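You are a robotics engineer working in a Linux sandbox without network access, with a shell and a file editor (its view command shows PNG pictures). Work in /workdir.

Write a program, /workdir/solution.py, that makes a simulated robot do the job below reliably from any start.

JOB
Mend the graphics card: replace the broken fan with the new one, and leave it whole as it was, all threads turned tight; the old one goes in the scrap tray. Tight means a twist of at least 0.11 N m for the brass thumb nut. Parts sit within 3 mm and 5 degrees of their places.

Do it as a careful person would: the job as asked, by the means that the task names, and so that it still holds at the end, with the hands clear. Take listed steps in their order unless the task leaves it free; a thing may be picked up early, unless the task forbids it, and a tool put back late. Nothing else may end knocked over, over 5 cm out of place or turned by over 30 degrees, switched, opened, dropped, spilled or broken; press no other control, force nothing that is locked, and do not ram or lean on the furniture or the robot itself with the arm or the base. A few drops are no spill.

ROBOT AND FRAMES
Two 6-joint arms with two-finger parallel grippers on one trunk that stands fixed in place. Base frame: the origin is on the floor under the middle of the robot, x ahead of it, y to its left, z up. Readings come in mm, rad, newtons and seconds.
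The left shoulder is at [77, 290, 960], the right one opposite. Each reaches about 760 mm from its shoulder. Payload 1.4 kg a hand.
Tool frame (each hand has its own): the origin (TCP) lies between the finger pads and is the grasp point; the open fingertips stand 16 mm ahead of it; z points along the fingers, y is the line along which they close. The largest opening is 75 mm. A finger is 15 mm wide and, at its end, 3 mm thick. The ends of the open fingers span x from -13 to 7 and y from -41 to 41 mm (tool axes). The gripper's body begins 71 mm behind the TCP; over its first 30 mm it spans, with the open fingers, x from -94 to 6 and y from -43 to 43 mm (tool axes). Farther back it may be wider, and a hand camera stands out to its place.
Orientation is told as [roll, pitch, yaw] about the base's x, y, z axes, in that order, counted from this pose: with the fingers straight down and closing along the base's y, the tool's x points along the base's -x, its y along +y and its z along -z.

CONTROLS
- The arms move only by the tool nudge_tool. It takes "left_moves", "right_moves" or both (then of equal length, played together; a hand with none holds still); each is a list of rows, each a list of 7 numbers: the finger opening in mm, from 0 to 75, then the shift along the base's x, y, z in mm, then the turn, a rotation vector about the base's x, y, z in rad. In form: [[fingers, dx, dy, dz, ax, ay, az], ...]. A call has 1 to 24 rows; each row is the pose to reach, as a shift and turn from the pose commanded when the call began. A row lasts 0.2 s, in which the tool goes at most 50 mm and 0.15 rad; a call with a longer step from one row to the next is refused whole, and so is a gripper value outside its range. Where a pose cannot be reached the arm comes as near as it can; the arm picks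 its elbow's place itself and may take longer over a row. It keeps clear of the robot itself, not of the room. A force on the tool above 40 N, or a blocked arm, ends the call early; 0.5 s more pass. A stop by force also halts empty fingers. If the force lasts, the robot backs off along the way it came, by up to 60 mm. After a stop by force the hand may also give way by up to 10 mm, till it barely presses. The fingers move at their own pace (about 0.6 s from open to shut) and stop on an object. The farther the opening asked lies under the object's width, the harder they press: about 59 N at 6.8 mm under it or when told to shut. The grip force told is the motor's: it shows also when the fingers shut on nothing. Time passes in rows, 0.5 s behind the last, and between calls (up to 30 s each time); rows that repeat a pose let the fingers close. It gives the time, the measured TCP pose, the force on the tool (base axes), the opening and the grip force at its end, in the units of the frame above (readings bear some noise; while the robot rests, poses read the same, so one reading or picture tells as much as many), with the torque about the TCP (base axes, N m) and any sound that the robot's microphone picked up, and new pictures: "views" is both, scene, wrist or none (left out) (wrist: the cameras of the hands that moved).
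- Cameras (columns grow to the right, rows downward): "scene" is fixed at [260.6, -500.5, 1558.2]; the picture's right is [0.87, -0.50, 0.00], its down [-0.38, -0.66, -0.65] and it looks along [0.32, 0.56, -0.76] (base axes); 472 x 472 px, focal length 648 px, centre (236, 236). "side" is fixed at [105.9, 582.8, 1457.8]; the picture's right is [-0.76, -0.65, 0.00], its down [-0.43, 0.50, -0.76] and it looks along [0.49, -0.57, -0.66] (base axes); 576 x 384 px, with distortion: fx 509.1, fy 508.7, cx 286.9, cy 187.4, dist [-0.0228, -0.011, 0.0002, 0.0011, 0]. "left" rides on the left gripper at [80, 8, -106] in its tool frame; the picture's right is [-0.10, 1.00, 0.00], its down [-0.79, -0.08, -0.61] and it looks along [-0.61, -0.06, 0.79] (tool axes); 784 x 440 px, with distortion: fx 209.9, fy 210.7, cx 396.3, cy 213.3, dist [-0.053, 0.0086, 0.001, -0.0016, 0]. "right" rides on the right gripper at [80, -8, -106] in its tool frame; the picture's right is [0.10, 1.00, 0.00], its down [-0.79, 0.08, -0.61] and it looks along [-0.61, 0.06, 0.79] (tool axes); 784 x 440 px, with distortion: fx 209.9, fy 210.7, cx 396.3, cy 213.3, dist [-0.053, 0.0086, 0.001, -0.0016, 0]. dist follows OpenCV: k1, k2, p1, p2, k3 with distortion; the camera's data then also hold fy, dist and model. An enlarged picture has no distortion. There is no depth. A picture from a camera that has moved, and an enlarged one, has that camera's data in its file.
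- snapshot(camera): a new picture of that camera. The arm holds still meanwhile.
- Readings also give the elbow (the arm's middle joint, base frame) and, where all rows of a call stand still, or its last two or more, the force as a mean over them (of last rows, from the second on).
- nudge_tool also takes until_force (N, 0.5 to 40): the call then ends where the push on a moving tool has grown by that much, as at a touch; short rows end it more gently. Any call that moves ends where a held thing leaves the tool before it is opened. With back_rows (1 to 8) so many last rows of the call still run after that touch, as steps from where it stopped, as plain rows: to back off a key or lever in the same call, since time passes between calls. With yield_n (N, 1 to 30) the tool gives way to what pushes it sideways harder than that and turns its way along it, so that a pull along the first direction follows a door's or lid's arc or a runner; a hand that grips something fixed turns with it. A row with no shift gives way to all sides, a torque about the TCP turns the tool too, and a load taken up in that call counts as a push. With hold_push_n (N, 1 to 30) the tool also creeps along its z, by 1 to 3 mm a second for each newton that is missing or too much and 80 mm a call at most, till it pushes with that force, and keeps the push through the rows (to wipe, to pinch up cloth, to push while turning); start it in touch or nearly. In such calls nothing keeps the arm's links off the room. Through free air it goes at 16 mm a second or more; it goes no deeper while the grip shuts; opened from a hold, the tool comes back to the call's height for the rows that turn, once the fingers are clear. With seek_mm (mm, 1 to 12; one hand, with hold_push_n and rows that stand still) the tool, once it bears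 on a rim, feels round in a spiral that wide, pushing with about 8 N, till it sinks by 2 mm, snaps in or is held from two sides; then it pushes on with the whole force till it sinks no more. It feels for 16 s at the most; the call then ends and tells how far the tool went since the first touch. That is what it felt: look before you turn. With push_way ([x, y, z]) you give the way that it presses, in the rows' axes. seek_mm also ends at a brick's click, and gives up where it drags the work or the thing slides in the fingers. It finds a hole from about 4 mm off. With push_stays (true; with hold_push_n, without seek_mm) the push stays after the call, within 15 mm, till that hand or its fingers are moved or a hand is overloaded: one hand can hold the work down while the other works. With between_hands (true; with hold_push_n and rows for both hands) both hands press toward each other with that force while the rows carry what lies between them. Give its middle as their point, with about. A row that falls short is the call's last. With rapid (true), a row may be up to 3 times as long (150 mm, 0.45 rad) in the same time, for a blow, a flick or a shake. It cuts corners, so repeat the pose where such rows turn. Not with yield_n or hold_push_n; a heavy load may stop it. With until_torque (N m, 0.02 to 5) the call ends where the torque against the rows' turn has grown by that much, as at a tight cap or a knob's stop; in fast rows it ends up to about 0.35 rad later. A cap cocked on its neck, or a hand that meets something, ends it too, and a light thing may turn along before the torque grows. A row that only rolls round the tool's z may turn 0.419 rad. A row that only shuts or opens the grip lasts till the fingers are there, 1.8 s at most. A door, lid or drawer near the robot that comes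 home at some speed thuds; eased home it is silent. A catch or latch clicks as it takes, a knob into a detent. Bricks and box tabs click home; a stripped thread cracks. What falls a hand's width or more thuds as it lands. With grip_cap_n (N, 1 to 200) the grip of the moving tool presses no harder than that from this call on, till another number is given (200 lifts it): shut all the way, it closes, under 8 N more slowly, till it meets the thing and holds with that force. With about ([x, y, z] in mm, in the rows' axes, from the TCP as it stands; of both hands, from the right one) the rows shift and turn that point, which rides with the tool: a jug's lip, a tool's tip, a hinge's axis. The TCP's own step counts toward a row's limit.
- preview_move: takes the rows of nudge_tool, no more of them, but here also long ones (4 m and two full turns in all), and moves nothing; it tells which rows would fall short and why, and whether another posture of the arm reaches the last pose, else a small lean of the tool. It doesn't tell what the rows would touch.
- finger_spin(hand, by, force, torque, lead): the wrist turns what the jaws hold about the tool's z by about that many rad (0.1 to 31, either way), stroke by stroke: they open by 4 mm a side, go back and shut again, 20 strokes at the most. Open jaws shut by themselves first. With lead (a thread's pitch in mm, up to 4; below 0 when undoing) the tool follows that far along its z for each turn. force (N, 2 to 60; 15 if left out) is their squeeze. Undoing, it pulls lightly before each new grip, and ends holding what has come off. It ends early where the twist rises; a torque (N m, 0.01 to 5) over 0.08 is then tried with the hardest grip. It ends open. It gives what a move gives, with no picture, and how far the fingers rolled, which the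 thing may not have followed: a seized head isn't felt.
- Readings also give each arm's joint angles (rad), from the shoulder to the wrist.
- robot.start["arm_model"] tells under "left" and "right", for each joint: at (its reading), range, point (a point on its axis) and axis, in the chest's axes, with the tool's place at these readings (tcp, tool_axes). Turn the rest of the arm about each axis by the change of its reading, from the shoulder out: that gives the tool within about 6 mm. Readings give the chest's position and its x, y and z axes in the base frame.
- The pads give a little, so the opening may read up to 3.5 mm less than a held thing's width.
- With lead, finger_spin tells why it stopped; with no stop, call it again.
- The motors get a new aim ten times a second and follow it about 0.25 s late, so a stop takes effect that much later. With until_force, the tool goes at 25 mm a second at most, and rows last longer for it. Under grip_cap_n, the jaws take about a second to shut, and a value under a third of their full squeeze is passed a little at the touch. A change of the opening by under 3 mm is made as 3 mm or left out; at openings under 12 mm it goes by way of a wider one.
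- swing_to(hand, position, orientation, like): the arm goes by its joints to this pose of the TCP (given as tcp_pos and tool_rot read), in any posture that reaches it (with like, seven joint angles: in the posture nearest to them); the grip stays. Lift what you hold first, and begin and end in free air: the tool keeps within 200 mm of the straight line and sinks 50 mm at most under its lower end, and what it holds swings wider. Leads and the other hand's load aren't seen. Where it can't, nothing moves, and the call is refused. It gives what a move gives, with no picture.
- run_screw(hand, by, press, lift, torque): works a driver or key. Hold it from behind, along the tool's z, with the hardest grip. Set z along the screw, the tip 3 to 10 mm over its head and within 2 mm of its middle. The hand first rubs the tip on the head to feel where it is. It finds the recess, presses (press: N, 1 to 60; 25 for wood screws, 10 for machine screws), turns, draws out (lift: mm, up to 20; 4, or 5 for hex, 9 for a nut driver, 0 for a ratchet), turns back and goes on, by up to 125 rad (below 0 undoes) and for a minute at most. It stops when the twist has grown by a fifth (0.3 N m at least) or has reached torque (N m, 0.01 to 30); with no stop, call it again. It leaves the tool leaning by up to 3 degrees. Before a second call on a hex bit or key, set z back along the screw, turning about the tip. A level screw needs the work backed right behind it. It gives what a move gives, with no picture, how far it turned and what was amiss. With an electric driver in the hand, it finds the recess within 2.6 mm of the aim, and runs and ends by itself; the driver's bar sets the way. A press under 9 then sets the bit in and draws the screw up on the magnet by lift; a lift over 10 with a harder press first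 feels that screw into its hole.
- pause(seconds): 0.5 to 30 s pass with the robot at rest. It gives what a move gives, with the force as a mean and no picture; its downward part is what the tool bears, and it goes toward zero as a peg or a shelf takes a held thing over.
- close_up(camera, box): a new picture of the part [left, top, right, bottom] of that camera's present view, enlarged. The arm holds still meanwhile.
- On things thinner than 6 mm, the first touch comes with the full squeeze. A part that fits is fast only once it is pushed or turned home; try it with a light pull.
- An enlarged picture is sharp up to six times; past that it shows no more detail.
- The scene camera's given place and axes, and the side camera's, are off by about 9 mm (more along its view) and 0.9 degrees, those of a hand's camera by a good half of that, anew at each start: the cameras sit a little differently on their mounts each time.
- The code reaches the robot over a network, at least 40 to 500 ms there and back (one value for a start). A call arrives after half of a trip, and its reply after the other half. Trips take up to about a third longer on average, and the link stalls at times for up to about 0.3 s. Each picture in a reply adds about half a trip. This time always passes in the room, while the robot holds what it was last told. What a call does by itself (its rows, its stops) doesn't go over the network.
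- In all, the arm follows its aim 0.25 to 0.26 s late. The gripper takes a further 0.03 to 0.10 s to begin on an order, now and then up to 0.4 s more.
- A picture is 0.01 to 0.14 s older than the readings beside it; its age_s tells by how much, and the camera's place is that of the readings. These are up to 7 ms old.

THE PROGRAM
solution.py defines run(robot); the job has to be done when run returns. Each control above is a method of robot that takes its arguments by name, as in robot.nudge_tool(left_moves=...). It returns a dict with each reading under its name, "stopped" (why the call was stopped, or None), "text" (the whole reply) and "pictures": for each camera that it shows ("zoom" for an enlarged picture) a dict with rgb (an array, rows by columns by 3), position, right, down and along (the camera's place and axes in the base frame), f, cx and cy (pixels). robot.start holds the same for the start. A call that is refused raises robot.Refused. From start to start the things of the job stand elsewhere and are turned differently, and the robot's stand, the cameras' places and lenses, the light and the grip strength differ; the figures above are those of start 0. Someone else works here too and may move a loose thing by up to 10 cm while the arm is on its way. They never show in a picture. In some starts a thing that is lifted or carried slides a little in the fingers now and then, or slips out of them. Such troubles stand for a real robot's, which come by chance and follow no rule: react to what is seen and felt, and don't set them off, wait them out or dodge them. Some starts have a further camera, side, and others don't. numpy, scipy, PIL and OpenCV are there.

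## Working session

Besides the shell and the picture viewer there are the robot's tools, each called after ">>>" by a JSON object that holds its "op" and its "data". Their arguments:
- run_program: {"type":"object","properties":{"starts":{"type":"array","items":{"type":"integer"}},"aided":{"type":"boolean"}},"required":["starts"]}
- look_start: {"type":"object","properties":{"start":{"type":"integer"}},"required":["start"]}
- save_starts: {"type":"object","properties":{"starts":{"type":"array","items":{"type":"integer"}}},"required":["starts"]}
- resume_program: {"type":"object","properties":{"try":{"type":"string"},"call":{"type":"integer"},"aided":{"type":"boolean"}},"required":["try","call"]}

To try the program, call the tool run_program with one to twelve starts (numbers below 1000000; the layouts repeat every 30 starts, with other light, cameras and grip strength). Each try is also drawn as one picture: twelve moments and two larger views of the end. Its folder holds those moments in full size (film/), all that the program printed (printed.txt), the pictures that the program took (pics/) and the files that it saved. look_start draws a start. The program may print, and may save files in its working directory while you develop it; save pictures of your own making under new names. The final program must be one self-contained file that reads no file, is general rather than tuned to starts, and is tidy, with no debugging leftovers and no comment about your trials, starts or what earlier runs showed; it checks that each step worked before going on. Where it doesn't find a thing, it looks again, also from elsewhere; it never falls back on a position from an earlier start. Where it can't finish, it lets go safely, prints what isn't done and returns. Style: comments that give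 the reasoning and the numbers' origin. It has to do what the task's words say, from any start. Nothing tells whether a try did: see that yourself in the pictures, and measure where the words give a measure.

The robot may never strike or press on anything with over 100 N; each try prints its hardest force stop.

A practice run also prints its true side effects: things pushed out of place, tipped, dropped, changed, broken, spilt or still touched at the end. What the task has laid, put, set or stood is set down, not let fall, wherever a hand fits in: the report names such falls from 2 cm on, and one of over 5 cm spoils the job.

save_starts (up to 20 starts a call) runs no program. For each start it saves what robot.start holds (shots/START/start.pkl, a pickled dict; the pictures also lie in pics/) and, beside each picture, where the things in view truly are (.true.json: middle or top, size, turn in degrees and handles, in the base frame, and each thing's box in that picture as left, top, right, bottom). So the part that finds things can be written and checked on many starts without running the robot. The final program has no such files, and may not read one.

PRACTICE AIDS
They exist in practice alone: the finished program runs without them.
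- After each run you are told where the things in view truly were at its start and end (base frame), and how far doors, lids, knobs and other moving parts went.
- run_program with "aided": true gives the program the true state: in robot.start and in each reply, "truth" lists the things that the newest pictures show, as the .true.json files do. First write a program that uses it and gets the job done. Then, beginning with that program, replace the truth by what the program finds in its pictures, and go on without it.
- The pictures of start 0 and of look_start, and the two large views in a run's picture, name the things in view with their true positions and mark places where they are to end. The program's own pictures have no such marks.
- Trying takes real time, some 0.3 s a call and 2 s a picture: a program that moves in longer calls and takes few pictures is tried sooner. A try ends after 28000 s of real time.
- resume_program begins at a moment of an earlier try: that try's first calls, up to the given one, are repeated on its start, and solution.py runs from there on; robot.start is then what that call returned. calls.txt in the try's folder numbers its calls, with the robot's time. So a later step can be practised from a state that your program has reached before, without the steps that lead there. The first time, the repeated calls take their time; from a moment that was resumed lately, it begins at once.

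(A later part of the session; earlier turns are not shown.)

```bash
cd /workdir; ls; ls src dev runs; wc -l src/* dev/*; cat src/00_geom.py
```

```text
dev
lay.py
m.png
m1.png
m2.png
mont.py
overview.txt
pics
runs
shots
solution.py
src
start0
t1.py
t2.py
t3.py
t4.py
t5.py
t6.py
dev:
arm.py
base.py
e1.py
e2.py
e3.py
e4.py
e5.py
e6.py
hooks.py
kin.py
off.py
reach.py
tmp_skills.py
vis.py

runs:
003_start2
004_start2
005_start14
006_start1
006_start12
006_start14
006_start22
006_start26
006_start44
006_start48
006_start8
007_start14
007_start22
008_start14
009_start14
010_start14
011_start14

src:
00_geom.py
10_vision.py
20_arm.py
   84 src/00_geom.py
  210 src/10_vision.py
  259 src/20_arm.py
   81 dev/arm.py
   51 dev/base.py
   15 dev/e1.py
   19 dev/e2.py
   14 dev/e3.py
   18 dev/e4.py
   42 dev/e5.py
   17 dev/e6.py
   26 dev/hooks.py
   40 dev/kin.py
   21 dev/off.py
   13 dev/reach.py
   17 dev/tmp_skills.py
  135 dev/vis.py
 1062 total
import itertools

import cv2
import numpy as np

DEG = np.pi / 180


# ---------------------------------------------------------------- geometry
# Poses are 4 x 4 matrices, lengths are in mm and angles in rad.

def rot(vector):
    return cv2.Rodrigues(np.asarray(vector, float))[0]


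def rotvec(matrix):
    spin = np.array([matrix[2, 1] - matrix[1, 2], matrix[0, 2] - matrix[2, 0],
                     matrix[1, 0] - matrix[0, 1]]) / 2
    sine, cosine = np.linalg.norm(spin), (np.trace(matrix) - 1) / 2
    if sine < 1e-6:
        return spin if cosine > 0 else cv2.Rodrigues(np.ascontiguousarray(matrix))[0].ravel()
    return spin / sine * np.arctan2(sine, cosine)


def frame(matrix=None, place=(0, 0, 0)):
    pose = np.eye(4)
    pose[:3, 3] = place
    if matrix is not None:
        pose[:3, :3] = matrix
    return pose


def at(x=0.0, y=0.0, z=0.0, yaw=0.0):
    return frame(rot([0, 0, yaw]), (x, y, z))


def inv(pose):
    return frame(pose[:3, :3].T, -pose[:3, :3].T @ pose[:3, 3])


def apply(pose, points):
    return np.asarray(points, float) @ pose[:3, :3].T + pose[:3, 3]


def twist(six):
    return frame(rot(six[3:]), six[:3])


def untwist(pose):
    return np.r_[pose[:3, 3], rotvec(pose[:3, :3])]


def gap_between(goal, pose):
    """Shift and turn, in base axes, that take pose to goal."""
    return np.r_[goal[:3, 3] - pose[:3, 3], rotvec(goal[:3, :3] @ pose[:3, :3].T)]


def yaw_of(pose):
    return np.arctan2(pose[1, 0], pose[0, 0])


def tilt_of(pose):
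    return np.arccos(np.clip(pose[2, 2], -1, 1))


def wrap(angle, period=2 * np.pi):
    return (angle + period / 2) % period - period / 2


def level(pose, z=None):
    """The same place and heading, lying flat."""
    return at(pose[0, 3], pose[1, 3], pose[2, 3] if z is None else z, yaw_of(pose))


def corners(a, b, heights=(0,)):
    return np.array([[x, y, z] for x in (-a, a) for y in (-b, b) for z in heights], float)


def jacobian(function, steps):
    value = function(np.zeros(len(steps)))
    return value, np.stack([(function(d) - value) / d.sum() for d in np.diag(steps)], 1)


DOWN = frame(np.diag([-1.0, 1.0, -1.0]))  # fingers down, closing along y, camera on the -x side
```

```bash
cd /workdir; cat src/10_vision.py
```

```text
# ---------------------------------------------------------------- fitting outlines to pictures

class View:
    """A picture with its camera, and a mask of what is known to be hidden in it."""

    def __init__(self, picture):
        self.rgb = picture["rgb"]
        self.image = cv2.GaussianBlur(self.rgb.astype(np.float32), (0, 0), 0.7)
        self.height, self.width = self.rgb.shape[:2]
        self.focal = np.array([picture["f"], picture.get("fy", picture["f"])])
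        self.centre = np.array([picture["cx"], picture["cy"]]) - 0.5  # counted from pixel middles
        self.distortion = picture.get("dist")
        u, _, v = np.linalg.svd(np.c_[picture["right"], picture["down"], picture["along"]])
        self.pose = frame(u @ v, picture["position"])
        self.hidden = np.zeros((self.height, self.width), np.float32)

    def project(self, points):
        """Pixels of points given in the camera's frame."""
        flat = points[..., :2] / np.maximum(points[..., 2:], 1e-3)
        if self.distortion is not None:
            k1, k2, p1, p2, k3 = self.distortion
            x, y = flat[..., 0], flat[..., 1]
            r = np.minimum(x * x + y * y, 6)  # the lens model holds only about as far as the picture
            gain = 1 + r * (k1 + r * (k2 + r * k3))
            flat = np.stack([x * gain + 2 * p1 * x * y + p2 * (r + 2 * x * x),
                             y * gain + p1 * (r + 2 * y * y) + 2 * p2 * x * y], -1)
        return flat * self.focal + self.centre

    def sample(self, spots, image):
        grid = spots.reshape(len(spots), -1, 2).astype(np.float32)
        values = cv2.remap(image, grid, None, cv2.INTER_LINEAR, borderMode=cv2.BORDER_REPLICATE)
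        return values.reshape(spots.shape[:-1] + image.shape[2:])

    def shows(self, points):
        """Which points (camera frame) lie in the picture and are not hidden."""
        spots = self.project(points)
        inside = (spots > 3).all(-1) & (spots < [self.width - 4, self.height - 4]).all(-1)
        return inside & (points[..., 2] > 20) & (self.sample(spots[..., None, :], self.hidden)[..., 0] < 0.5)

    def hide(self, outlines, pose, margin=3):
        for outline in outlines:
            spots = np.clip(self.project(apply(pose, outline)), -2e4, 2e4).round().astype(np.int32)
            cv2.fillPoly(self.hidden, [spots], 1.0)
            cv2.polylines(self.hidden, [spots], True, 1.0, 2 * margin)


class Edges:
    """Points on a thing's edges: each with its tangent, the way from the edge's bright side to
    its dark side, and the mix of colour channels in which that is so."""

    def __init__(self, points, tangents, darker, colour):
        self.points = np.array(points, float)
        self.tangents, self.darker, self.colour = (
            np.broadcast_to(np.array(a, float), self.points.shape) for a in (tangents, darker, colour))

    def parts(self):
        return self.points, self.tangents, self.darker, self.colour

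    def __add__(self, other):
        return Edges(*(np.r_[a, b] for a, b in zip(self.parts(), other.parts())))

    def __getitem__(self, which):
        return Edges(*(a[which] for a in self.parts()))

    def moved(self, pose):
        turn = pose[:3, :3].T
        return Edges(apply(pose, self.points), self.tangents @ turn, self.darker @ turn, self.colour)

    def in_picture(self, view):
        """Pixels of these edges (camera frame) and their normals, bright to dark."""
        spots = view.project(self.points)
        along = view.project(self.points + 0.1 * self.tangents) - spots
        normals = np.c_[-along[:, 1], along[:, 0]] / (np.linalg.norm(along, axis=1)[:, None] + 1e-12)
        side = np.sum(normals * (view.project(self.points + 0.1 * self.darker) - spots), 1)
        return spots, normals * np.where(side < 0, -1, 1)[:, None]


def joined(edges):
    edges = list(edges)
    return sum(edges[1:], edges[0])


def segment(a, b, darker, colour, spacing=2.0):
    a, b = np.array(a, float), np.array(b, float)
    length = np.linalg.norm(b - a)
    count = max(1, round(length / spacing))
    return Edges(a + np.outer((np.arange(count) + 0.5) / count, b - a), (b - a) / length, darker, colour)


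def ring(centre, radius, outward, colour, count):
    """A level circle; outward is 1 where its outside is the darker side, else -1."""
    angles = (np.arange(count) + 0.5) * 2 * np.pi / count
    radial = np.c_[np.cos(angles), np.sin(angles), 0 * angles]
    return Edges(centre + radius * radial, np.cross([0, 0, 1], radial), outward * radial, colour)


def rectangle(a, b, z, corner, outward, colour, spacing=2.0):
    """The straight parts of a level rectangle with half sides a and b."""
    return joined(segment([corner - a, s * b, z], [a - corner, s * b, z], [0, s * outward, 0], colour, spacing)
                  + segment([s * a, corner - b, z], [s * a, b - corner, z], [s * outward, 0, 0], colour, spacing)
                  for s in (1, -1))


def match_edges(view, edges, reach):
    """Search reach pixels to both sides of each edge point (camera frame) for a step of the
    right sense. Gives the normals, the places found, and which were found and are in view."""
    spots, normals = edges.in_picture(view)
    offsets = np.arange(-reach - 1, reach + 1.01, 0.5)
    probes = spots[:, None] + offsets[:, None] * normals[:, None]
    along = normals[:, None, ::-1] * [1, -1]
    profile = sum(view.sample(probes + k * along, view.image) for k in (-1.5, 0, 1.5)) / 3
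    profile = np.einsum("nsc,nc->ns", profile, edges.colour)
    drop, offsets = profile[:, :-2] - profile[:, 2:], offsets[1:-1]
    middle = drop[:, 1:-1]
    score = np.sqrt(np.maximum(middle, 0)) * np.exp(-0.5 * (offsets[1:-1] / reach) ** 2)
    score *= (middle >= drop[:, :-2]) & (middle > drop[:, 2:])
    peak = score.argmax(1) + 1
    a, b, c = (drop[np.arange(len(peak)), peak + k] for k in (-1, 0, 1))
    offset = offsets[peak] + 0.5 * np.clip(0.5 * (a - c) / np.minimum(a - 2 * b + c, -1e-6), -1, 1)
    found = spots + offset[:, None] * normals
    shown = view.shows(edges.points)
    # Under 3 grey levels a pixel, a step is not told from the cameras' grain.
    good = shown & (score.max(1) > 0) & (b > 3) & (view.sample(found[:, None], view.hidden)[:, 0] < 0.5)
    return normals, found, good, shown


class Fit:
    """A thing's pose in the camera's frame, refined on the edges that model(eye) gives for an
    eye at that place in the thing's frame. spread is how far the prior may be off."""

    def __init__(self, view, model, pose, spread, reaches, prior=None):
        prior = pose if prior is None else prior
        belief = np.diag(1 / np.array(spread, float) ** 2)
        for reach in reaches:
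            edges = model(inv(pose)[:3, 3])
            normals, found, good, shown = match_edges(view, edges.moved(pose), reach)

            def misses(step):
                return np.sum((view.project(apply(pose @ twist(step), edges.points)) - found) * normals, 1)

            for share in (1.0, 0.7, 0.5, 0.4):  # Tukey weights, ever narrower
                miss, slopes = jacobian(misses, [0.01] * 3 + [1e-4] * 3)
                width = max(1.0, reach * share)
                weights = good * np.maximum(0, 1 - (miss / width) ** 2) ** 2 / (0.5 * width) ** 2
                sureness = slopes.T @ (slopes * weights[:, None]) + belief
                pull = slopes.T @ (weights * miss) + belief @ untwist(inv(prior) @ pose)
                pose = pose @ twist(-np.linalg.solve(sureness, pull))
        self.pose, self.edges, self.shown = pose, edges, shown
        self.agreed = good & (abs(misses(np.zeros(6))) < 1.0)
        self.count = self.agreed.sum()
        self.share = self.count / max(1, shown.sum())
        self.doubt = np.sqrt(np.diag(np.linalg.inv(sureness)))


def rough_poses(view, model, pose, span, turns, lifts, step, keep):
    """The poses on a grid round this one at which the picture's gradients suit the edges best."""
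    edges = model(inv(pose)[:3, 3])
    edges = edges[::max(1, len(edges.points) // 100)]
    blur = max(1.0, 0.6 * step * view.focal[0] / np.linalg.norm(pose[:3, 3]))
    soft = cv2.GaussianBlur(view.image, (0, 0), blur)
    keep_mask = np.pad(1 - view.hidden[1:-1, 1:-1], 1)[..., None] * np.float32(blur / 8)
    slopes = [cv2.Sobel(soft, -1, 1 - k, k) * keep_mask for k in (0, 1)]
    ticks = np.arange(-span, span + 0.01, step)
    shifts = np.array([[x, y, 0] for x in ticks for y in ticks])
    peaks = []
    for turn, lift in itertools.product(turns, lifts):
        placed = edges.moved(pose @ at(z=lift, yaw=turn))
        normals = placed.in_picture(view)[1]
        spots = view.project(placed.points + (shifts @ pose[:3, :3].T)[:, None])
        drop = -sum(np.einsum("snc,nc->sn", view.sample(spots, slopes[k]), normals[:, k, None] * edges.colour)
                    for k in (0, 1))
        scores = np.tanh(drop / 8).mean(1).reshape(len(ticks), -1).astype(np.float32)
        for k in np.flatnonzero(scores >= cv2.dilate(scores, np.ones((5, 5)))):
            peaks.append((scores.flat[k], *shifts[k, :2], lift, turn))
    return [pose @ at(*peak[1:]) for peak in sorted(peaks, reverse=True)[:keep]]


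def search(view, model, pose, spread, span, turns=(0,), lifts=(0,), step=2.0, keep=3):
    """The best fit within span of a pose (camera frame)."""
    pixels = step * view.focal[0] / np.linalg.norm(pose[:3, 3])
    reaches = [max(2, k * pixels) for k in (2.0, 1.3, 0.8, 0.4, 0, 0)]
    starts = rough_poses(view, model, pose, span, turns, lifts, step, keep)
    return max((Fit(view, model, start, spread, reaches) for start in starts), key=lambda f: f.count)


RED, GREY = (1, 0, 0), (1 / 3, 1 / 3, 1 / 3)

# A finger's outline as its camera sees it, in the tool's frame with y counted from the pad:
# down the outer edge, over the tip and back up the pad's far edge. Triangulated from pictures at
# several openings; the tip is 11 mm wide and 16 mm ahead of the TCP.
FINGER = np.array([[5.6, 19.4, -39.6], [5.5, 7.64, -11.3], [5.33, 3.08, 15.0], [5.8, 1.9, 15.68],
                   [5.2, 0, 16], [-5.47, 0, 16], [-18.14, 0, 2.2], [-34.33, 1.1, -15.6]])


def finger_outlines(gap):
    whole = np.r_[[[6, 38, -105], [6, 38, -70], [6, 26, -50]], FINGER, [[-90, 2, -71], [-90, 0, -110]]]
    body = np.array([[-90, -90, -71], [-90, 90, -71], [6, 90, -71], [6, 90, -110], [6, -90, -110], [6, -90, -71]])
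    return [whole * [1, s, 1] + [0, s * gap / 2, 0] for s in (1, -1)] + [body]


def finger_edges(gap):
    edges = []
    for s in (1, -1):
        points = FINGER * [1, s, 1] + [0, s * gap / 2, 0]
        for i, darker in ((0, -s), (1, -s), (4, s), (5, s), (6, s)):
            edges.append(segment(points[i], points[i + 1], [0, darker, 0], GREY, 1.7)[1:-1])
        edges.append(Edges([points[3]] * 4, [0, 1, 0], [0, 0, -1], GREY))
    return joined(edges)
```

```bash
cd /workdir; cat src/20_arm.py
```

```text
# ---------------------------------------------------------------- the arms

class Trouble(Exception):
    """A step that could not be done."""


class Link:
    """The robot and its newest readings."""

    def __init__(self, robot):
        self.robot, self.readings = robot, robot.start

    def call(self, name, **arguments):
        try:
            reply = getattr(self.robot, name)(**arguments)
        except self.robot.Refused as why:
            raise Trouble(f"{name} was refused: {why}")
        if "left_tcp_pos" in reply:
            self.readings = reply
        return reply


class Chain:
    """The kinematics that robot.start tells for one arm."""
    JOINTS = [0, 1, 3, 4, 5, 6]  # the third of the seven listed joints does not move

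    def __init__(self, model, chest):
        self.zero = np.array(model["at"])[self.JOINTS]
        self.limits = np.array(model["range"])[self.JOINTS]
        self.points = np.array(model["point"])[self.JOINTS] + chest
        axes = np.array(model["axis"])[self.JOINTS]
        self.axes = axes / np.linalg.norm(axes, axis=1)[:, None]
        u, _, v = np.linalg.svd(np.array(model["tool_axes"]).T)
        self.tool = frame(u @ v, np.array(model["tcp"]) + chest)
        self.foot = self.points[0, :2]

    def forward(self, q, slopes=False):
        pose, axes, points = np.eye(4), [], []
        for axis, point, angle in zip(self.axes, self.points, q - self.zero):
            axes.append(pose[:3, :3] @ axis)
            points.append(apply(pose, point))
            turn = rot(axis * angle)
            pose = pose @ frame(turn, point - turn @ point)
        pose = pose @ self.tool
        if not slopes:
            return pose
        return pose, np.r_[np.cross(axes, pose[:3, 3] - points).T, np.transpose(axes)]

    def inverse(self, goal, q):
        """Joint angles for a pose, and by how much they miss it (1 rad counts as 300 mm)."""
        weights = np.array([1, 1, 1, 300, 300, 300.0])
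        for _ in range(40):
            pose, slopes = self.forward(q, True)
            miss = gap_between(goal, pose) * weights
            if np.linalg.norm(miss) < 0.01:
                break
            slopes *= weights[:, None]
            step = np.linalg.solve(slopes.T @ slopes + 50 * np.eye(6), slopes.T @ miss)
            moved = np.clip(q + step * min(1, 0.4 / abs(step).max()), *self.limits.T)
            if abs(moved - q).max() < 1e-6:
                break
            q = moved
        return q, np.linalg.norm(miss)


class Arm:
    """One arm, driven by where its fingers truly are rather than by where they are read."""

    # How far each joint trails its command before friction lets it go, and the play between its
    # motor and its link (half widths, measured with small steps in free air).
    DEAD_BAND = np.array([0.30, 1.20, 0.55, 0.50, 0.62, 0.57]) * DEG
    PLAY = np.array([0.16, 0.03, 0.05, 0.19, 0.16, 0.17]) * DEG

    # Spread of the unknown errors: six joint offsets, the shoulder's height, the hand's seat on
    # the wrist (six), and last the x, y and heading of the thing that is being looked at.
    SPREAD = np.r_[[1.5 * DEG] * 6, 6, [0.8] * 3, [0.3 * DEG] * 3, 100, 100, 1]

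    def __init__(self, link, side):
        self.link, self.side = link, side
        start = link.robot.start
        self.chain = Chain(start["arm_model"][side], start["chest position"])
        self.wide = View(start["pictures"][side])
        self.camera = self.camera_as_told = inv(self.read_pose()) @ self.wide.pose
        self.errors, self.doubt, self.landmark = np.zeros(16), np.diag(self.SPREAD ** 2), None
        self.lead = np.zeros(6)   # command minus reading, per joint
        self.play = np.zeros(6)   # reading minus link, per joint
        self.q = self.read_joints()
        self.opening = self.reading("finger_gap")

    # ---- where it is

    def reading(self, name):
        return self.link.readings[f"{self.side}_{name}"]

    def read_pose(self):
        roll, pitch, yaw = self.reading("tool_rot")
        turn = rot([0, 0, yaw]) @ rot([0, pitch, 0]) @ rot([roll, 0, 0])
        return frame(turn, self.reading("tcp_pos")) @ DOWN

    def read_joints(self):
        # The pose is told more finely than the joint angles are.
        told = np.array(self.reading("joint angles"))[Chain.JOINTS]
        return self.chain.inverse(self.read_pose(), told)[0]

    def pose_with(self, errors):
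        bent = self.chain.forward(self.q - self.play + errors[:6])
        return at(z=errors[6]) @ bent @ twist(errors[7:13])

    @property
    def pose(self):
        return self.pose_with(self.errors)

    @property
    def gap(self):
        return self.reading("finger_gap")

    def joints_for(self, pose, near):
        """The readings (without play) at which the tool truly has this pose, and the miss."""
        bent = at(z=-self.errors[6]) @ pose @ inv(twist(self.errors[7:13]))
        q, miss = self.chain.inverse(bent, near + self.errors[:6])
        return q - self.errors[:6], miss

    def learn(self, thing, seen, doubt, height):
        """Kalman update of the arm's errors from the sight of a thing that lies flat.

        Its height and level are known; its place counts too while it is the same, untouched
        thing as at the last update."""
        def misfit(step):
            errors = self.errors + step
            lies = at(errors[13], errors[14], height, errors[15])
            return untwist(inv(lies) @ self.pose_with(errors) @ self.camera @ seen)

        noise = np.diag(np.r_[[0.7] * 3, [0.25 * DEG] * 3] ** 2 + (3 * doubt) ** 2)
        for fresh in (self.landmark is not thing, True):
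            if fresh:
                pose = self.pose @ self.camera @ seen
                self.errors[13:] = pose[0, 3], pose[1, 3], yaw_of(pose)
                self.doubt[13:], self.doubt[:, 13:] = 0, 0
                self.doubt[13:, 13:] = np.diag(self.SPREAD[13:] ** 2)
            miss, slopes = jacobian(misfit, self.SPREAD * 1e-4)
            weight = np.linalg.inv(slopes @ self.doubt @ slopes.T + noise)
            if miss @ weight @ miss < 30:  # beyond that it has moved, or is not lying flat
                gain = self.doubt @ slopes.T @ weight
                self.errors -= gain @ miss
                self.doubt -= gain @ slopes @ self.doubt
                self.doubt[:6, :6] += np.eye(6) * (0.02 * DEG) ** 2  # sag changes with posture
                self.landmark = thing
                return
        self.landmark = None

    # ---- moving

    def send(self, aims, leads, **options):
        """One call: a row for each set of joint aims, each commanded that much further."""
        origin = self.chain.forward(self.q + self.lead)
        rows = [[float(self.opening), *gap_between(self.chain.forward(q + lead), origin).tolist()]
                for q, lead in zip(aims, leads)]
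        reply = self.link.call("nudge_tool", **{f"{self.side}_moves": rows}, **options)
        before, self.q = self.q, self.read_joints()
        passed = [before] + ([] if reply["stopped"] else list(aims[:-1])) + [self.q]
        for step in np.diff(passed, axis=0):
            self.play = np.clip(self.play + step, -self.PLAY, self.PLAY)
        self.lead = np.zeros(6) if reply["stopped"] else aims[-1] + leads[-1] - self.q
        return reply

    def follow(self, poses, free=True, **options):
        """Go through these true poses, each joint led by its dead band in the way that it goes."""
        q, aims, leads = self.q - self.play, [], []
        way = np.clip(self.lead / self.DEAD_BAND, -1, 1)
        for pose in poses:
            aim, miss = self.joints_for(pose, q)
            if miss > 5:
                raise Trouble(f"the {self.side} arm cannot reach {pose[:3, 3].round()}")
            way = np.clip(way + (aim - q) / (0.1 * DEG), -1, 1)
            q = aim
            aims.append(aim + way * self.PLAY)
            leads.append(way * self.DEAD_BAND)
        for part in np.array_split(np.arange(len(aims)), -(-len(aims) // 24)):
            reply = self.send([aims[i] for i in part], [leads[i] for i in part], **options)
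            if reply["stopped"]:
                return reply
        if free:
            # A joint that has just come a long way trails by about its dead band. This keeps
            # the reckoning of the command from drifting.
            self.lead = np.clip(self.lead, -self.DEAD_BAND - 0.5 * DEG, self.DEAD_BAND + 0.5 * DEG)
        return reply

    def line(self, goal, start=None, step=25.0):
        """Poses on the straight way to goal; the wrist turns round by the side it can."""
        start = self.pose if start is None else start
        headings = [self.heading(start), self.heading(goal)]
        leans = [rot([0, 0, -h]) @ p[:3, :3] for h, p in zip(headings, (start, goal))]
        lean, shift = rotvec(leans[1] @ leans[0].T), goal[:3, 3] - start[:3, 3]
        turn = headings[1] - headings[0]
        count = int(max(np.linalg.norm(shift) / step, np.hypot(np.linalg.norm(lean), turn) / 0.1)) + 1
        return [frame(rot([0, 0, headings[0] + s * turn]) @ rot(s * lean) @ leans[0],
                      start[:3, 3] + s * shift) for s in np.arange(1, count + 1) / count]

    def bearing(self, place):
        return np.arctan2(place[1] - self.chain.foot[1], place[0] - self.chain.foot[0])

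    def heading(self, pose):
        """The tool's yaw, counted so that it lies within half a turn of the arm's bearing."""
        bearing = self.bearing(pose[:3, 3])
        return bearing + wrap(np.arctan2(-pose[0, 1], pose[1, 1]) - bearing)

    def move(self, goal, step=25.0, **options):
        return self.follow(self.line(goal, step=step), **options)

    def settle(self, goal, slack, point=(0, 0, 0), tries=10):
        """Bring a point of the tool within slack (sideways, height, tilt, heading) of its goal.

        A joint that moves lands with a scatter of about 0.15 degrees, so each try moves as few
        joints as will do and leaves the rest stuck in the middle of their dead bands."""
        weights = 1 / np.array(slack)[[0, 0, 1, 2, 2, 3]]
        choices = [np.array(c) for c in itertools.product((False, True), repeat=6) if any(c)]
        for left in range(tries, -1, -1):
            pose = self.pose
            miss = gap_between(goal @ at(*point), pose @ at(*point)) * weights
            if abs(miss).max() < 1 or not left:
                return abs(miss).max() < 1
            slopes = self.chain.forward(self.q, True)[1]
            slopes[:3] += np.cross(slopes[3:].T, pose[:3, :3] @ point).T
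            slopes *= weights[:, None]
            best, step = np.inf, None
            for moved in choices:
                part = np.linalg.lstsq(slopes[:, moved], miss, rcond=None)[0]
                cost = (np.sum((miss - slopes[:, moved] @ part) ** 2)
                        + np.sum((slopes[:, moved] * 0.07 * DEG) ** 2))
                if cost < best:
                    best, step = cost, np.zeros(6)
                    step[moved] = part
            way = np.sign(step)
            step *= min(1, 2.5 * DEG / abs(step).max())
            aim = self.q + step + abs(way) * (way * self.PLAY - self.play)
            self.send([aim], [way * np.maximum(0.85 * self.DEAD_BAND, way * self.lead)])

    def relax(self):
        """Put the command in the middle of the dead bands, so that the arm pushes no way."""
        return self.send([self.q], [np.zeros(6)])

    def fingers(self, opening, **options):
        self.opening = opening
        return self.send([self.q], [self.lead], **options)

    # ---- looking

    def close_up(self, points):
        """An enlarged picture that holds these points (base frame)."""
        size = np.array([self.wide.width, self.wide.height])
        spots = self.wide.project(apply(inv(self.pose @ self.camera), points))
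        low, high = np.clip(spots.min(0), 0, size - 40), np.clip(spots.max(0), 40, size)
        box = [int(v) for v in (*low, *np.maximum(high, low + 20))]
        view = View(self.link.call("close_up", camera=self.side, box=box)["pictures"]["zoom"])
        view.pose = self.pose @ self.camera
        view.hide(finger_outlines(self.gap), inv(self.camera))
        return view
```

```bash
cd /workdir; cat dev/hooks.py dev/tmp_skills.py dev/e5.py dev/e6.py; cat lay.py mont.py; python3 lay.py
```

```text
# ---- development hooks
import pickle, zlib
LOG=[]; TRUTH={}
np.set_printoptions(suppress=True,linewidth=170,precision=2)
_call=Link.call
def _logged(self,name,**kw):
    o=_call(self,name,**kw); LOG.append((name,kw,o))
    if o.get('truth'): TRUTH['now']=o['truth']
    return o
Link.call=_logged
def tget(name): return [t for t in TRUTH['now'] if t['name']==name and 'centre' in t]
def tsay(*names): print('   truth',[(t['name'][:5],*[int(x) for x in t['centre']],int(t['yaw']),t['tilt']) for n in names for t in tget(n)])
def show(six): return (np.array(six)*[1,1,1,57.3,57.3,57.3]).round(1)
def extra(o): return [l for l in o['text'].split('\n') if not l.startswith(('left','right','chest','time'))] or ''
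def say(a,tag=''):
    o=a.link.readings; print(tag,'t',o['time_s'],'F',a.reading('contact_force'),'T',a.reading('wrist_torque'),'g',a.gap,a.reading('grip_force'),'lead',np.degrees(a.lead).round(1),extra(o))
def save(): pickle.dump(LOG,open('log.pkl','wb'))
_cu=Arm.close_up
def _cu2(self,points):
    v=_cu(self,points); LOG[-1][1].update(pose=v.pose,X=self.camera,gap=self.gap,tool=self.pose,fits=[]); v.log=LOG[-1][1]; return v
Arm.close_up=_cu2
_send=Arm.send
def _send2(self,aims,leads,**kw):
    q0,l0=self.q.copy(),self.lead.copy(); o=_send(self,aims,leads,**kw); LOG[-1][1].update(q0=q0,l0=l0,aim=aims[-1],lead=leads[-1],q1=self.q.copy(),side=self.side); return o
Arm.send=_send2
def shroud_model(eye):
    E=rectangle(79,29.5,0,5,1,RED)
    return E[np.sum((eye-E.points)*E.darker,1)<0]+ring([28,0,0],22.5,-1,RED,64)+ring([-28,0,0],22.5,-1,RED,64)
def calibrate(a):
    v=View(a.link.call('close_up',camera=a.side,box=[306,170,486,270])['pictures']['zoom']); E=finger_edges(a.gap); X=inv(a.camera_as_told)
    f=max((Fit(v,lambda e:E,X@at(dx*.8,dy,dx*.6),(8,8,8,.008,.008,.008),(30,20,12,8,5,3,2),X) for dx in(-9,-4.5,0,4.5,9) for dy in(-7,0,7)),key=lambda f:f.count)
    a.camera=inv(f.pose); print('hand-eye',f.share)
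def see(a,W,span=6,learn=None,quiet=False,**kw):
    v=a.close_up(apply(W,corners(95,45))); f=search(v,shroud_model,inv(v.pose)@W,(20,20,20,.07,.07,.1),span,**kw); v.log['fits'].append(f.pose)
    d=untwist(inv(W)@v.pose@f.pose)
    if learn is not None: a.learn(learn,f.pose,f.doubt,772)
    if not quiet: print('  see',show(d),f.count,round(f.share,2))
    return a.pose@a.camera@f.pose
def turn(a,Ax,ang,rise=0,step=.1,**kw):
    n=int(np.ceil(abs(ang)/step)); P=a.pose
    return a.follow([Ax@at(z=rise*i/n,yaw=ang*i/n)@inv(Ax)@P for i in range(1,n+1)],**kw)
FINE=(.6,1,.8*DEG,1.5*DEG)
def shroud_model(eye):
    E=rectangle(79,29.5,0,5,1,RED)
    return E[np.sum((eye-E.points)*E.darker,1)<0]+ring([28,0,0],22.5,-1,RED,64)+ring([-28,0,0],22.5,-1,RED,64)
def calibrate(a):
    v=View(a.link.call('close_up',camera=a.side,box=[306,170,486,270])['pictures']['zoom']); E=finger_edges(a.gap); X=inv(a.camera_as_told)
    f=max((Fit(v,lambda e:E,X@at(dx*.8,dy,dx*.6),(8,8,8,.008,.008,.008),(30,20,12,8,5,3,2),X) for dx in(-9,-4.5,0,4.5,9) for dy in(-7,0,7)),key=lambda f:f.count)
    a.camera=inv(f.pose); print('hand-eye',f.share)
def see(a,W,span=6,learn=None,quiet=False,**kw):
    v=a.close_up(apply(W,corners(95,45))); f=search(v,shroud_model,inv(v.pose)@W,(20,20,20,.07,.07,.1),span,**kw); v.log['fits'].append(f.pose)
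    d=untwist(inv(W)@v.pose@f.pose)
    if learn is not None: a.learn(learn,f.pose,f.doubt,772)
    if not quiet: print('  see',show(d),f.count,round(f.share,2))
    return a.pose@a.camera@f.pose
def turn(a,Ax,ang,rise=0,step=.1,**kw):
    n=int(np.ceil(abs(ang)/step)); P=a.pose
    return a.follow([Ax@at(z=rise*i/n,yaw=ang*i/n)@inv(Ax)@P for i in range(1,n+1)],**kw)
FINE=(.6,1,.8*DEG,1.5*DEG)
def run(robot):
    L=Link(robot); TRUTH['now']=robot.start['truth']; LOG.append(('start',{},robot.start)); a=Arm(L,'left')
    sh=tget('fan shroud')[0]; psi=np.radians(sh['yaw']); W=at(*sh['centre'][:2],772,psi)
    try:
        a.move(at(300,420,900)@DOWN); calibrate(a)
        y0=a.bearing(W[:3,3])-psi; card=object()
        for k,(u,z,dy) in enumerate([(0,110,0),(-50,60,-1.5),(50,60,1.5),(67,50,-1.3)]):
            a.move(W@at(u,0,z,y0+dy)@DOWN)
            W=see(a,W,32,card,turns=(-.07,0,.07),lifts=(-12,0,12),step=3) if k==0 else see(a,W,10,card,lifts=(-4,0,4))
        print(np.degrees(a.errors[:6]),a.errors[6],show(a.errors[7:13]))
        for u in(67,-67):
            a.opening=30; y0=a.bearing(apply(W,[u,0,0]))-yaw_of(W)
            a.move(W@at(u,0,50,y0-1.3)@DOWN); W=see(a,W)
            for k in range(14):
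                G=lambda:W@at(u,0,19+k*.4,y0-1.3)@DOWN
                if k==0: a.move(G())
                a.settle(G(),FINE); W=see(a,W,turns=(-.05,0,.05)); a.settle(G(),FINE); a.relax(); a.fingers(0); P0=a.pose
                o=turn(a,W@at(u),2.6,.3); 
                a.follow([at(z=4)@a.pose],free=False); lift=a.pose[2,3]-P0[2,3]; say(a,f'{k} lift {lift:.1f}')
                W1=see(a,W,turns=(-.05,0,.05)); tsay('fan shroud','brass thumb nut'); W=W1
                nz=max(t['centre'][2] for t in tget('brass thumb nut'))
                if k==13: break
                a.move(at(z=-3)@a.pose); a.relax(); a.fingers(30); turn(a,W@at(u),-2.6)
            break
    finally: save()
def run(robot):
    L=Link(robot); LOG.append(('start',{},robot.start)); a=Arm(L,'left'); rng=np.random.default_rng(1)
    try:
        for c in([420,200],[330,380],[500,250]):
            Ax=at(*c,850); y0=a.bearing(c); G=Ax@at(yaw=y0-1.3)@DOWN
            a.move(G)
            for k in range(2):
                for sg in(1,-1):
                    n=len(LOG); ok=a.settle(Ax@at(yaw=y0-1.3*sg)@DOWN,(.6,1.5,1*DEG,1.5*DEG)); n=len(LOG)-n
                    o=''
                    for j in range(2):
                        a.follow([Ax@at(yaw=y0+sg*(-1.3+1.3*j+.1*i))@DOWN for i in range(1,14)]); o+=str(show(gap_between(Ax@at(yaw=y0+sg*1.3*j)@DOWN,a.pose)))
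                    print(n,ok,o)
            for k in range(8):
                G=Ax@at(*rng.normal(0,2,3),y0+1)@DOWN; a.move(G@at(z=-15)); a.move(G,step=8); e=show(gap_between(G,a.pose))
                n=len(LOG); ok=a.settle(G,(.6,1.5,1*DEG,1.5*DEG)); print('  ',e,len(LOG)-n,ok,end=';' if k%2==0 else '\n')
    finally: save()
import json,glob,pickle
import numpy as np
def things(s):
    th={}
    for f in glob.glob(f'/workdir/shots/{s}/pics/*.true.json'):
        for t in json.load(open(f))['things']:
            if 'centre' in t: th.setdefault(t['name'],{})[tuple(t['centre'])]=t
    return {k:list(v.values()) for k,v in th.items()}
if __name__=='__main__':
  for s in range(30):
    th=things(s)
    d=pickle.load(open(f'shots/{s}/start.pkl','rb'))
    f=lambda n:(f"{th[n][0]['centre'][0]:4.0f},{th[n][0]['centre'][1]:5.0f},{th[n][0]['yaw']:5.0f}" if n in th else ' '*16)
    print(f'{s:2d}','sh',f('fan shroud'),'| new',f('new fan'),'| tray',f('scrap tray'),'| leaf',f('leaflet'),'|',len(d['pictures']),[round(x) for x in d['left_tcp_pos']],[round(x) for x in d['right_tcp_pos']],th['graphics card'][0]['foot_top_z'], set(th)-{'fan shroud','new fan','scrap tray','leaflet','graphics card','blue fan','broken fan','brass thumb nut'} or '')
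import sys
from PIL import Image, ImageDraw
def mont(fs,out='/workdir/m.png',cols=2,scale=1.0,crop=None):
    ims=[Image.open(f).convert('RGB') for f in fs]
    if crop: ims=[i.crop(crop) for i in ims]
    ims=[i.resize((int(i.width*scale),int(i.height*scale)),Image.LANCZOS) for i in ims]
    w=max(i.width for i in ims);h=max(i.height for i in ims)
    W=Image.new('RGB',(w*cols,h*((len(ims)+cols-1)//cols)))
    for k,i in enumerate(ims):
        ImageDraw.Draw(i).text((3,3),str(fs[k]).split('/')[-1],fill=(255,255,0))
        W.paste(i,((k%cols)*w,(k//cols)*h))
    W.save(out)
if __name__=='__main__':
    mont(sys.argv[3:],cols=int(sys.argv[1]),scale=float(sys.argv[2]))
 0 sh  453,   80,  -44 | new  358,  -89,  -90 | tray  570, -150,  -90 | leaf                  | 4 [307, 128, 1007] [260, -75, 1004] [740.0, 780.0] 
 1 sh  317,  304, -112 | new  471,  153,   18 | tray  278,   51,   89 | leaf  706,  304,  -84 | 4 [320, 438, 958] [270, 1, 959] [740.0, 780.0] 
 2 sh  469,  115,  -96 | new  621,  -97,  156 | tray  440, -205,  -64 | leaf                  | 4 [299, 147, 1013] [265, -64, 960] [740.0, 780.0] 
 3 sh  415,   91, -112 | new  490, -119, -160 | tray  630,  -22,  -41 | leaf  620,  385,  -60 | 4 [290, 163, 986] [311, -116, 958] [740.0, 780.0] 
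 4 sh  474,  125,  -45 | new  634,  106,  177 | tray  438, -153,   23 | leaf                  | 4 [276, 188, 1017] [269, -41, 960] [740.0, 780.0] 
 5 sh  552,  142, -131 | new  525, -223,  167 | tray  670, -150,  -90 | leaf                  | 4 [291, 164, 986] [316, -102, 958] [740.0, 780.0] 
 6 sh  444,  162, -130 | new  596,  174,  -16 | tray  558,  -62,  -63 | leaf                  | 4 [345, 307, 958] [269, -19, 960] [740.0, 780.0] 
 7 sh  502,  108,  -70 | new  327,  146,  122 | tray  374, -131,   13 | leaf  731,  196,  -84 | 4 [324, 227, 958] [266, -45, 959] [740.0, 780.0] 
 8 sh  431,  259, -148 | new  385,  103,  176 | tray  564,   50,  168 | leaf                  | 4 [342, 401, 958] [270, 8, 959] [740.0, 780.0] 
 9 sh  462,   34, -105 | new  300,  151, -157 | tray  651,  -56,  -45 | leaf  600,  364,  -38 | 4 [354, 175, 958] [307, -124, 988] [740.0, 780.0] 
10 sh  550,   96,  -67 | new  365, -101,    7 | tray  570, -150,  -90 | leaf                  | 4 [311, 538, 959] [314, -106, 959] [740.0, 780.0] 
11 sh  527,  257, -155 | new  543,   55,  121 | tray  423,  -82,  -67 | leaf                  | 4 [306, 250, 958] [269, -10, 959] [740.0, 780.0] 
12 sh  410,  188, -134 | new  492,    0,  -54 | tray  570, -150,  -90 | leaf  725,  198,  -79 | 4 [338, 290, 958] [266, -43, 959] [740.0, 780.0] 
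13 sh  561,  220,  -51 | new  328, -154,   42 | tray  434,   -5,   81 | leaf                  | 4 [312, 244, 957] [269, -23, 958] [740.0, 780.0] 
14 sh  389,  251,  -75 | new  506,  125,  113 | tray  375,  -44,    5 | leaf                  | 4 [288, 372, 958] [269, 14, 959] [740.0, 780.0] 
15 sh  420,  111,  -54 | new  370, -178, -123 | tray  520, -100,  -90 | leaf  675,  260,  -91 | 4 [288, 169, 1007] [318, -94, 958] [740.0, 780.0] 
16 sh  442,  118,  -20 | new  458, -147, -112 | tray  570, -150,  -90 | leaf                  | 4 [334, 213, 983] [312, -114, 958] [740.0, 780.0] 
17 sh  511,  337, -103 | new  333,  108, -134 | tray  379,  -10, -166 | leaf                  | 4 [243, 311, 958] [268, 37, 959] [740.0, 780.0] 
18 sh  437,  182, -137 | new  282,  -59,  -46 | tray  435,  -33,   -7 | leaf                  | 4 [289, 271, 958] [266, -55, 959] [740.0, 780.0] 
19 sh  467,  205,  -24 | new  460,  -57,  166 | tray  570, -150,  -90 | leaf                  | 4 [329, 222, 958] [269, -45, 958] [740.0, 780.0] 
20 sh  555,   89, -104 | new  437,  -32,   88 | tray  520, -250,  -90 | leaf                  | 4 [256, 471, 1001] [260, -70, 1007] [740.0, 780.0] 
21 sh  531,  103,  -69 | new  344, -178,  177 | tray  515, -129,  137 | leaf                  | 4 [298, 145, 1023] [311, -120, 989] [740.0, 780.0] 
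22 sh  382,  158,  -59 | new  414,    9,   32 | tray  539,  108,   -2 | leaf                  | 4 [306, 248, 957] [271, 3, 960] [740.0, 780.0] 
23 sh  539,   72, -100 | new  353,  -50,   51 | tray  448, -257,  -38 | leaf  762,    8,  -81 | 4 [378, 201, 959] [253, -97, 1001] [740.0, 780.0] 
24 sh  445,  212,  -76 | new  591,  133,   42 | tray  570, -150,  -90 | leaf                  | 4 [319, 232, 1018] [269, -36, 958] [740.0, 780.0] 
25 sh  461,  261,  -55 | new  353, -112,  -54 | tray  486,   42,   53 | leaf                  | 4 [297, 262, 958] [269, 8, 985] [740.0, 780.0] 
26 sh  439,  183, -119 | new  369,  -81,   54 | tray  520,  -50,  -90 | leaf  685,  283,  -98 | 4 [337, 205, 958] [269, -20, 959] [740.0, 780.0] 
27 sh  493,   52,  -91 | new  596,   34,   45 | tray                  | leaf                  | 4 [344, 193, 958] [263, -75, 1015] [740.0, 780.0] 
28 sh  514,  158, -140 | new  377,  -81,   88 | tray  517, -102,  -59 | leaf  763,  270,  -86 | 4 [344, 191, 958] [258, -85, 1012] [740.0, 780.0] 
29 sh  551,   98,  -29 | new  328, -182,   45 | tray  471, -121, -133 | leaf                  | 4 [316, 532, 960] [314, -102, 959] [740.0, 780.0] 
```

```bash
cd /workdir; ls start0/pics; python3 mont.py 2 1.3 start0/pics/000_scene.png start0/pics/000_side.png start0/pics/000_left.png start0/pics/000_right.png; cat shots/0/pics/000_scene.true.json | head -c 3500
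```

```text
000_left.json
000_left.png
000_right.json
000_right.png
000_scene.json
000_scene.png
000_side.json
000_side.png
{"time_s": 0.0, "things": [{"name": "graphics card", "centre": [445.0, 84.0, 760.0], "size": [186.0, 86.0, 40.0], "yaw": -44.0, "tilt": 0, "foot_top_z": [740.0, 780.0], "box": [94, 245, 227, 304]}, {"name": "blue fan", "centre": [433.0, 99.0, 764.0], "size": [50.0, 50.0, 10.0], "yaw": -44.0, "tilt": 0, "foot_top_z": [759.0, 769.0], "box": [136, 250, 165, 272]}, {"name": "new fan", "centre": [358.0, -89.0, 745.0], "size": [50.0, 50.0, 10.0], "yaw": -90.0, "tilt": 0, "foot_top_z": [740.0, 750.0], "box": [136, 365, 183, 411]}, {"name": "fan shroud", "centre": [453.0, 80.0, 763.0], "size": [158.0, 59.0, 19.0], "yaw": -44.0, "tilt": 0, "foot_top_z": [753.0, 772.0], "box": [113, 240, 222, 296]}, {"name": "brass thumb nut", "centre": [405.0, 126.0, 780.0], "size": [16.0, 16.0, 16.0], "yaw": -44.0, "tilt": 0, "foot_top_z": [772.0, 788.0], "box": [120, 245, 131, 259]}, {"name": "brass thumb nut", "centre": [502.0, 33.0, 780.0], "size": [16.0, 16.0, 16.0], "yaw": -44.0, "tilt": 0, "foot_top_z": [772.0, 788.0], "box": [204, 262, 214, 276]}, {"name": "broken fan", "centre": [474.0, 60.0, 764.0], "size": [50.0, 50.0, 10.0], "yaw": -44.0, "tilt": 0, "foot_top_z": [759.0, 769.0], "box": [170, 257, 200, 279]}, {"name": "scrap tray", "top": [570.0, -150.0, 744.0], "size": [112.0, 102.0], "yaw": -90.0}, {"name": "scrap tray", "centre": [570.0, -150.0, 753.0], "size": [120.0, 110.0, 26.0], "yaw": -90.0, "tilt": 0, "foot_top_z": [740.0, 766.0], "box": [261, 302, 369, 404]}]}
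```

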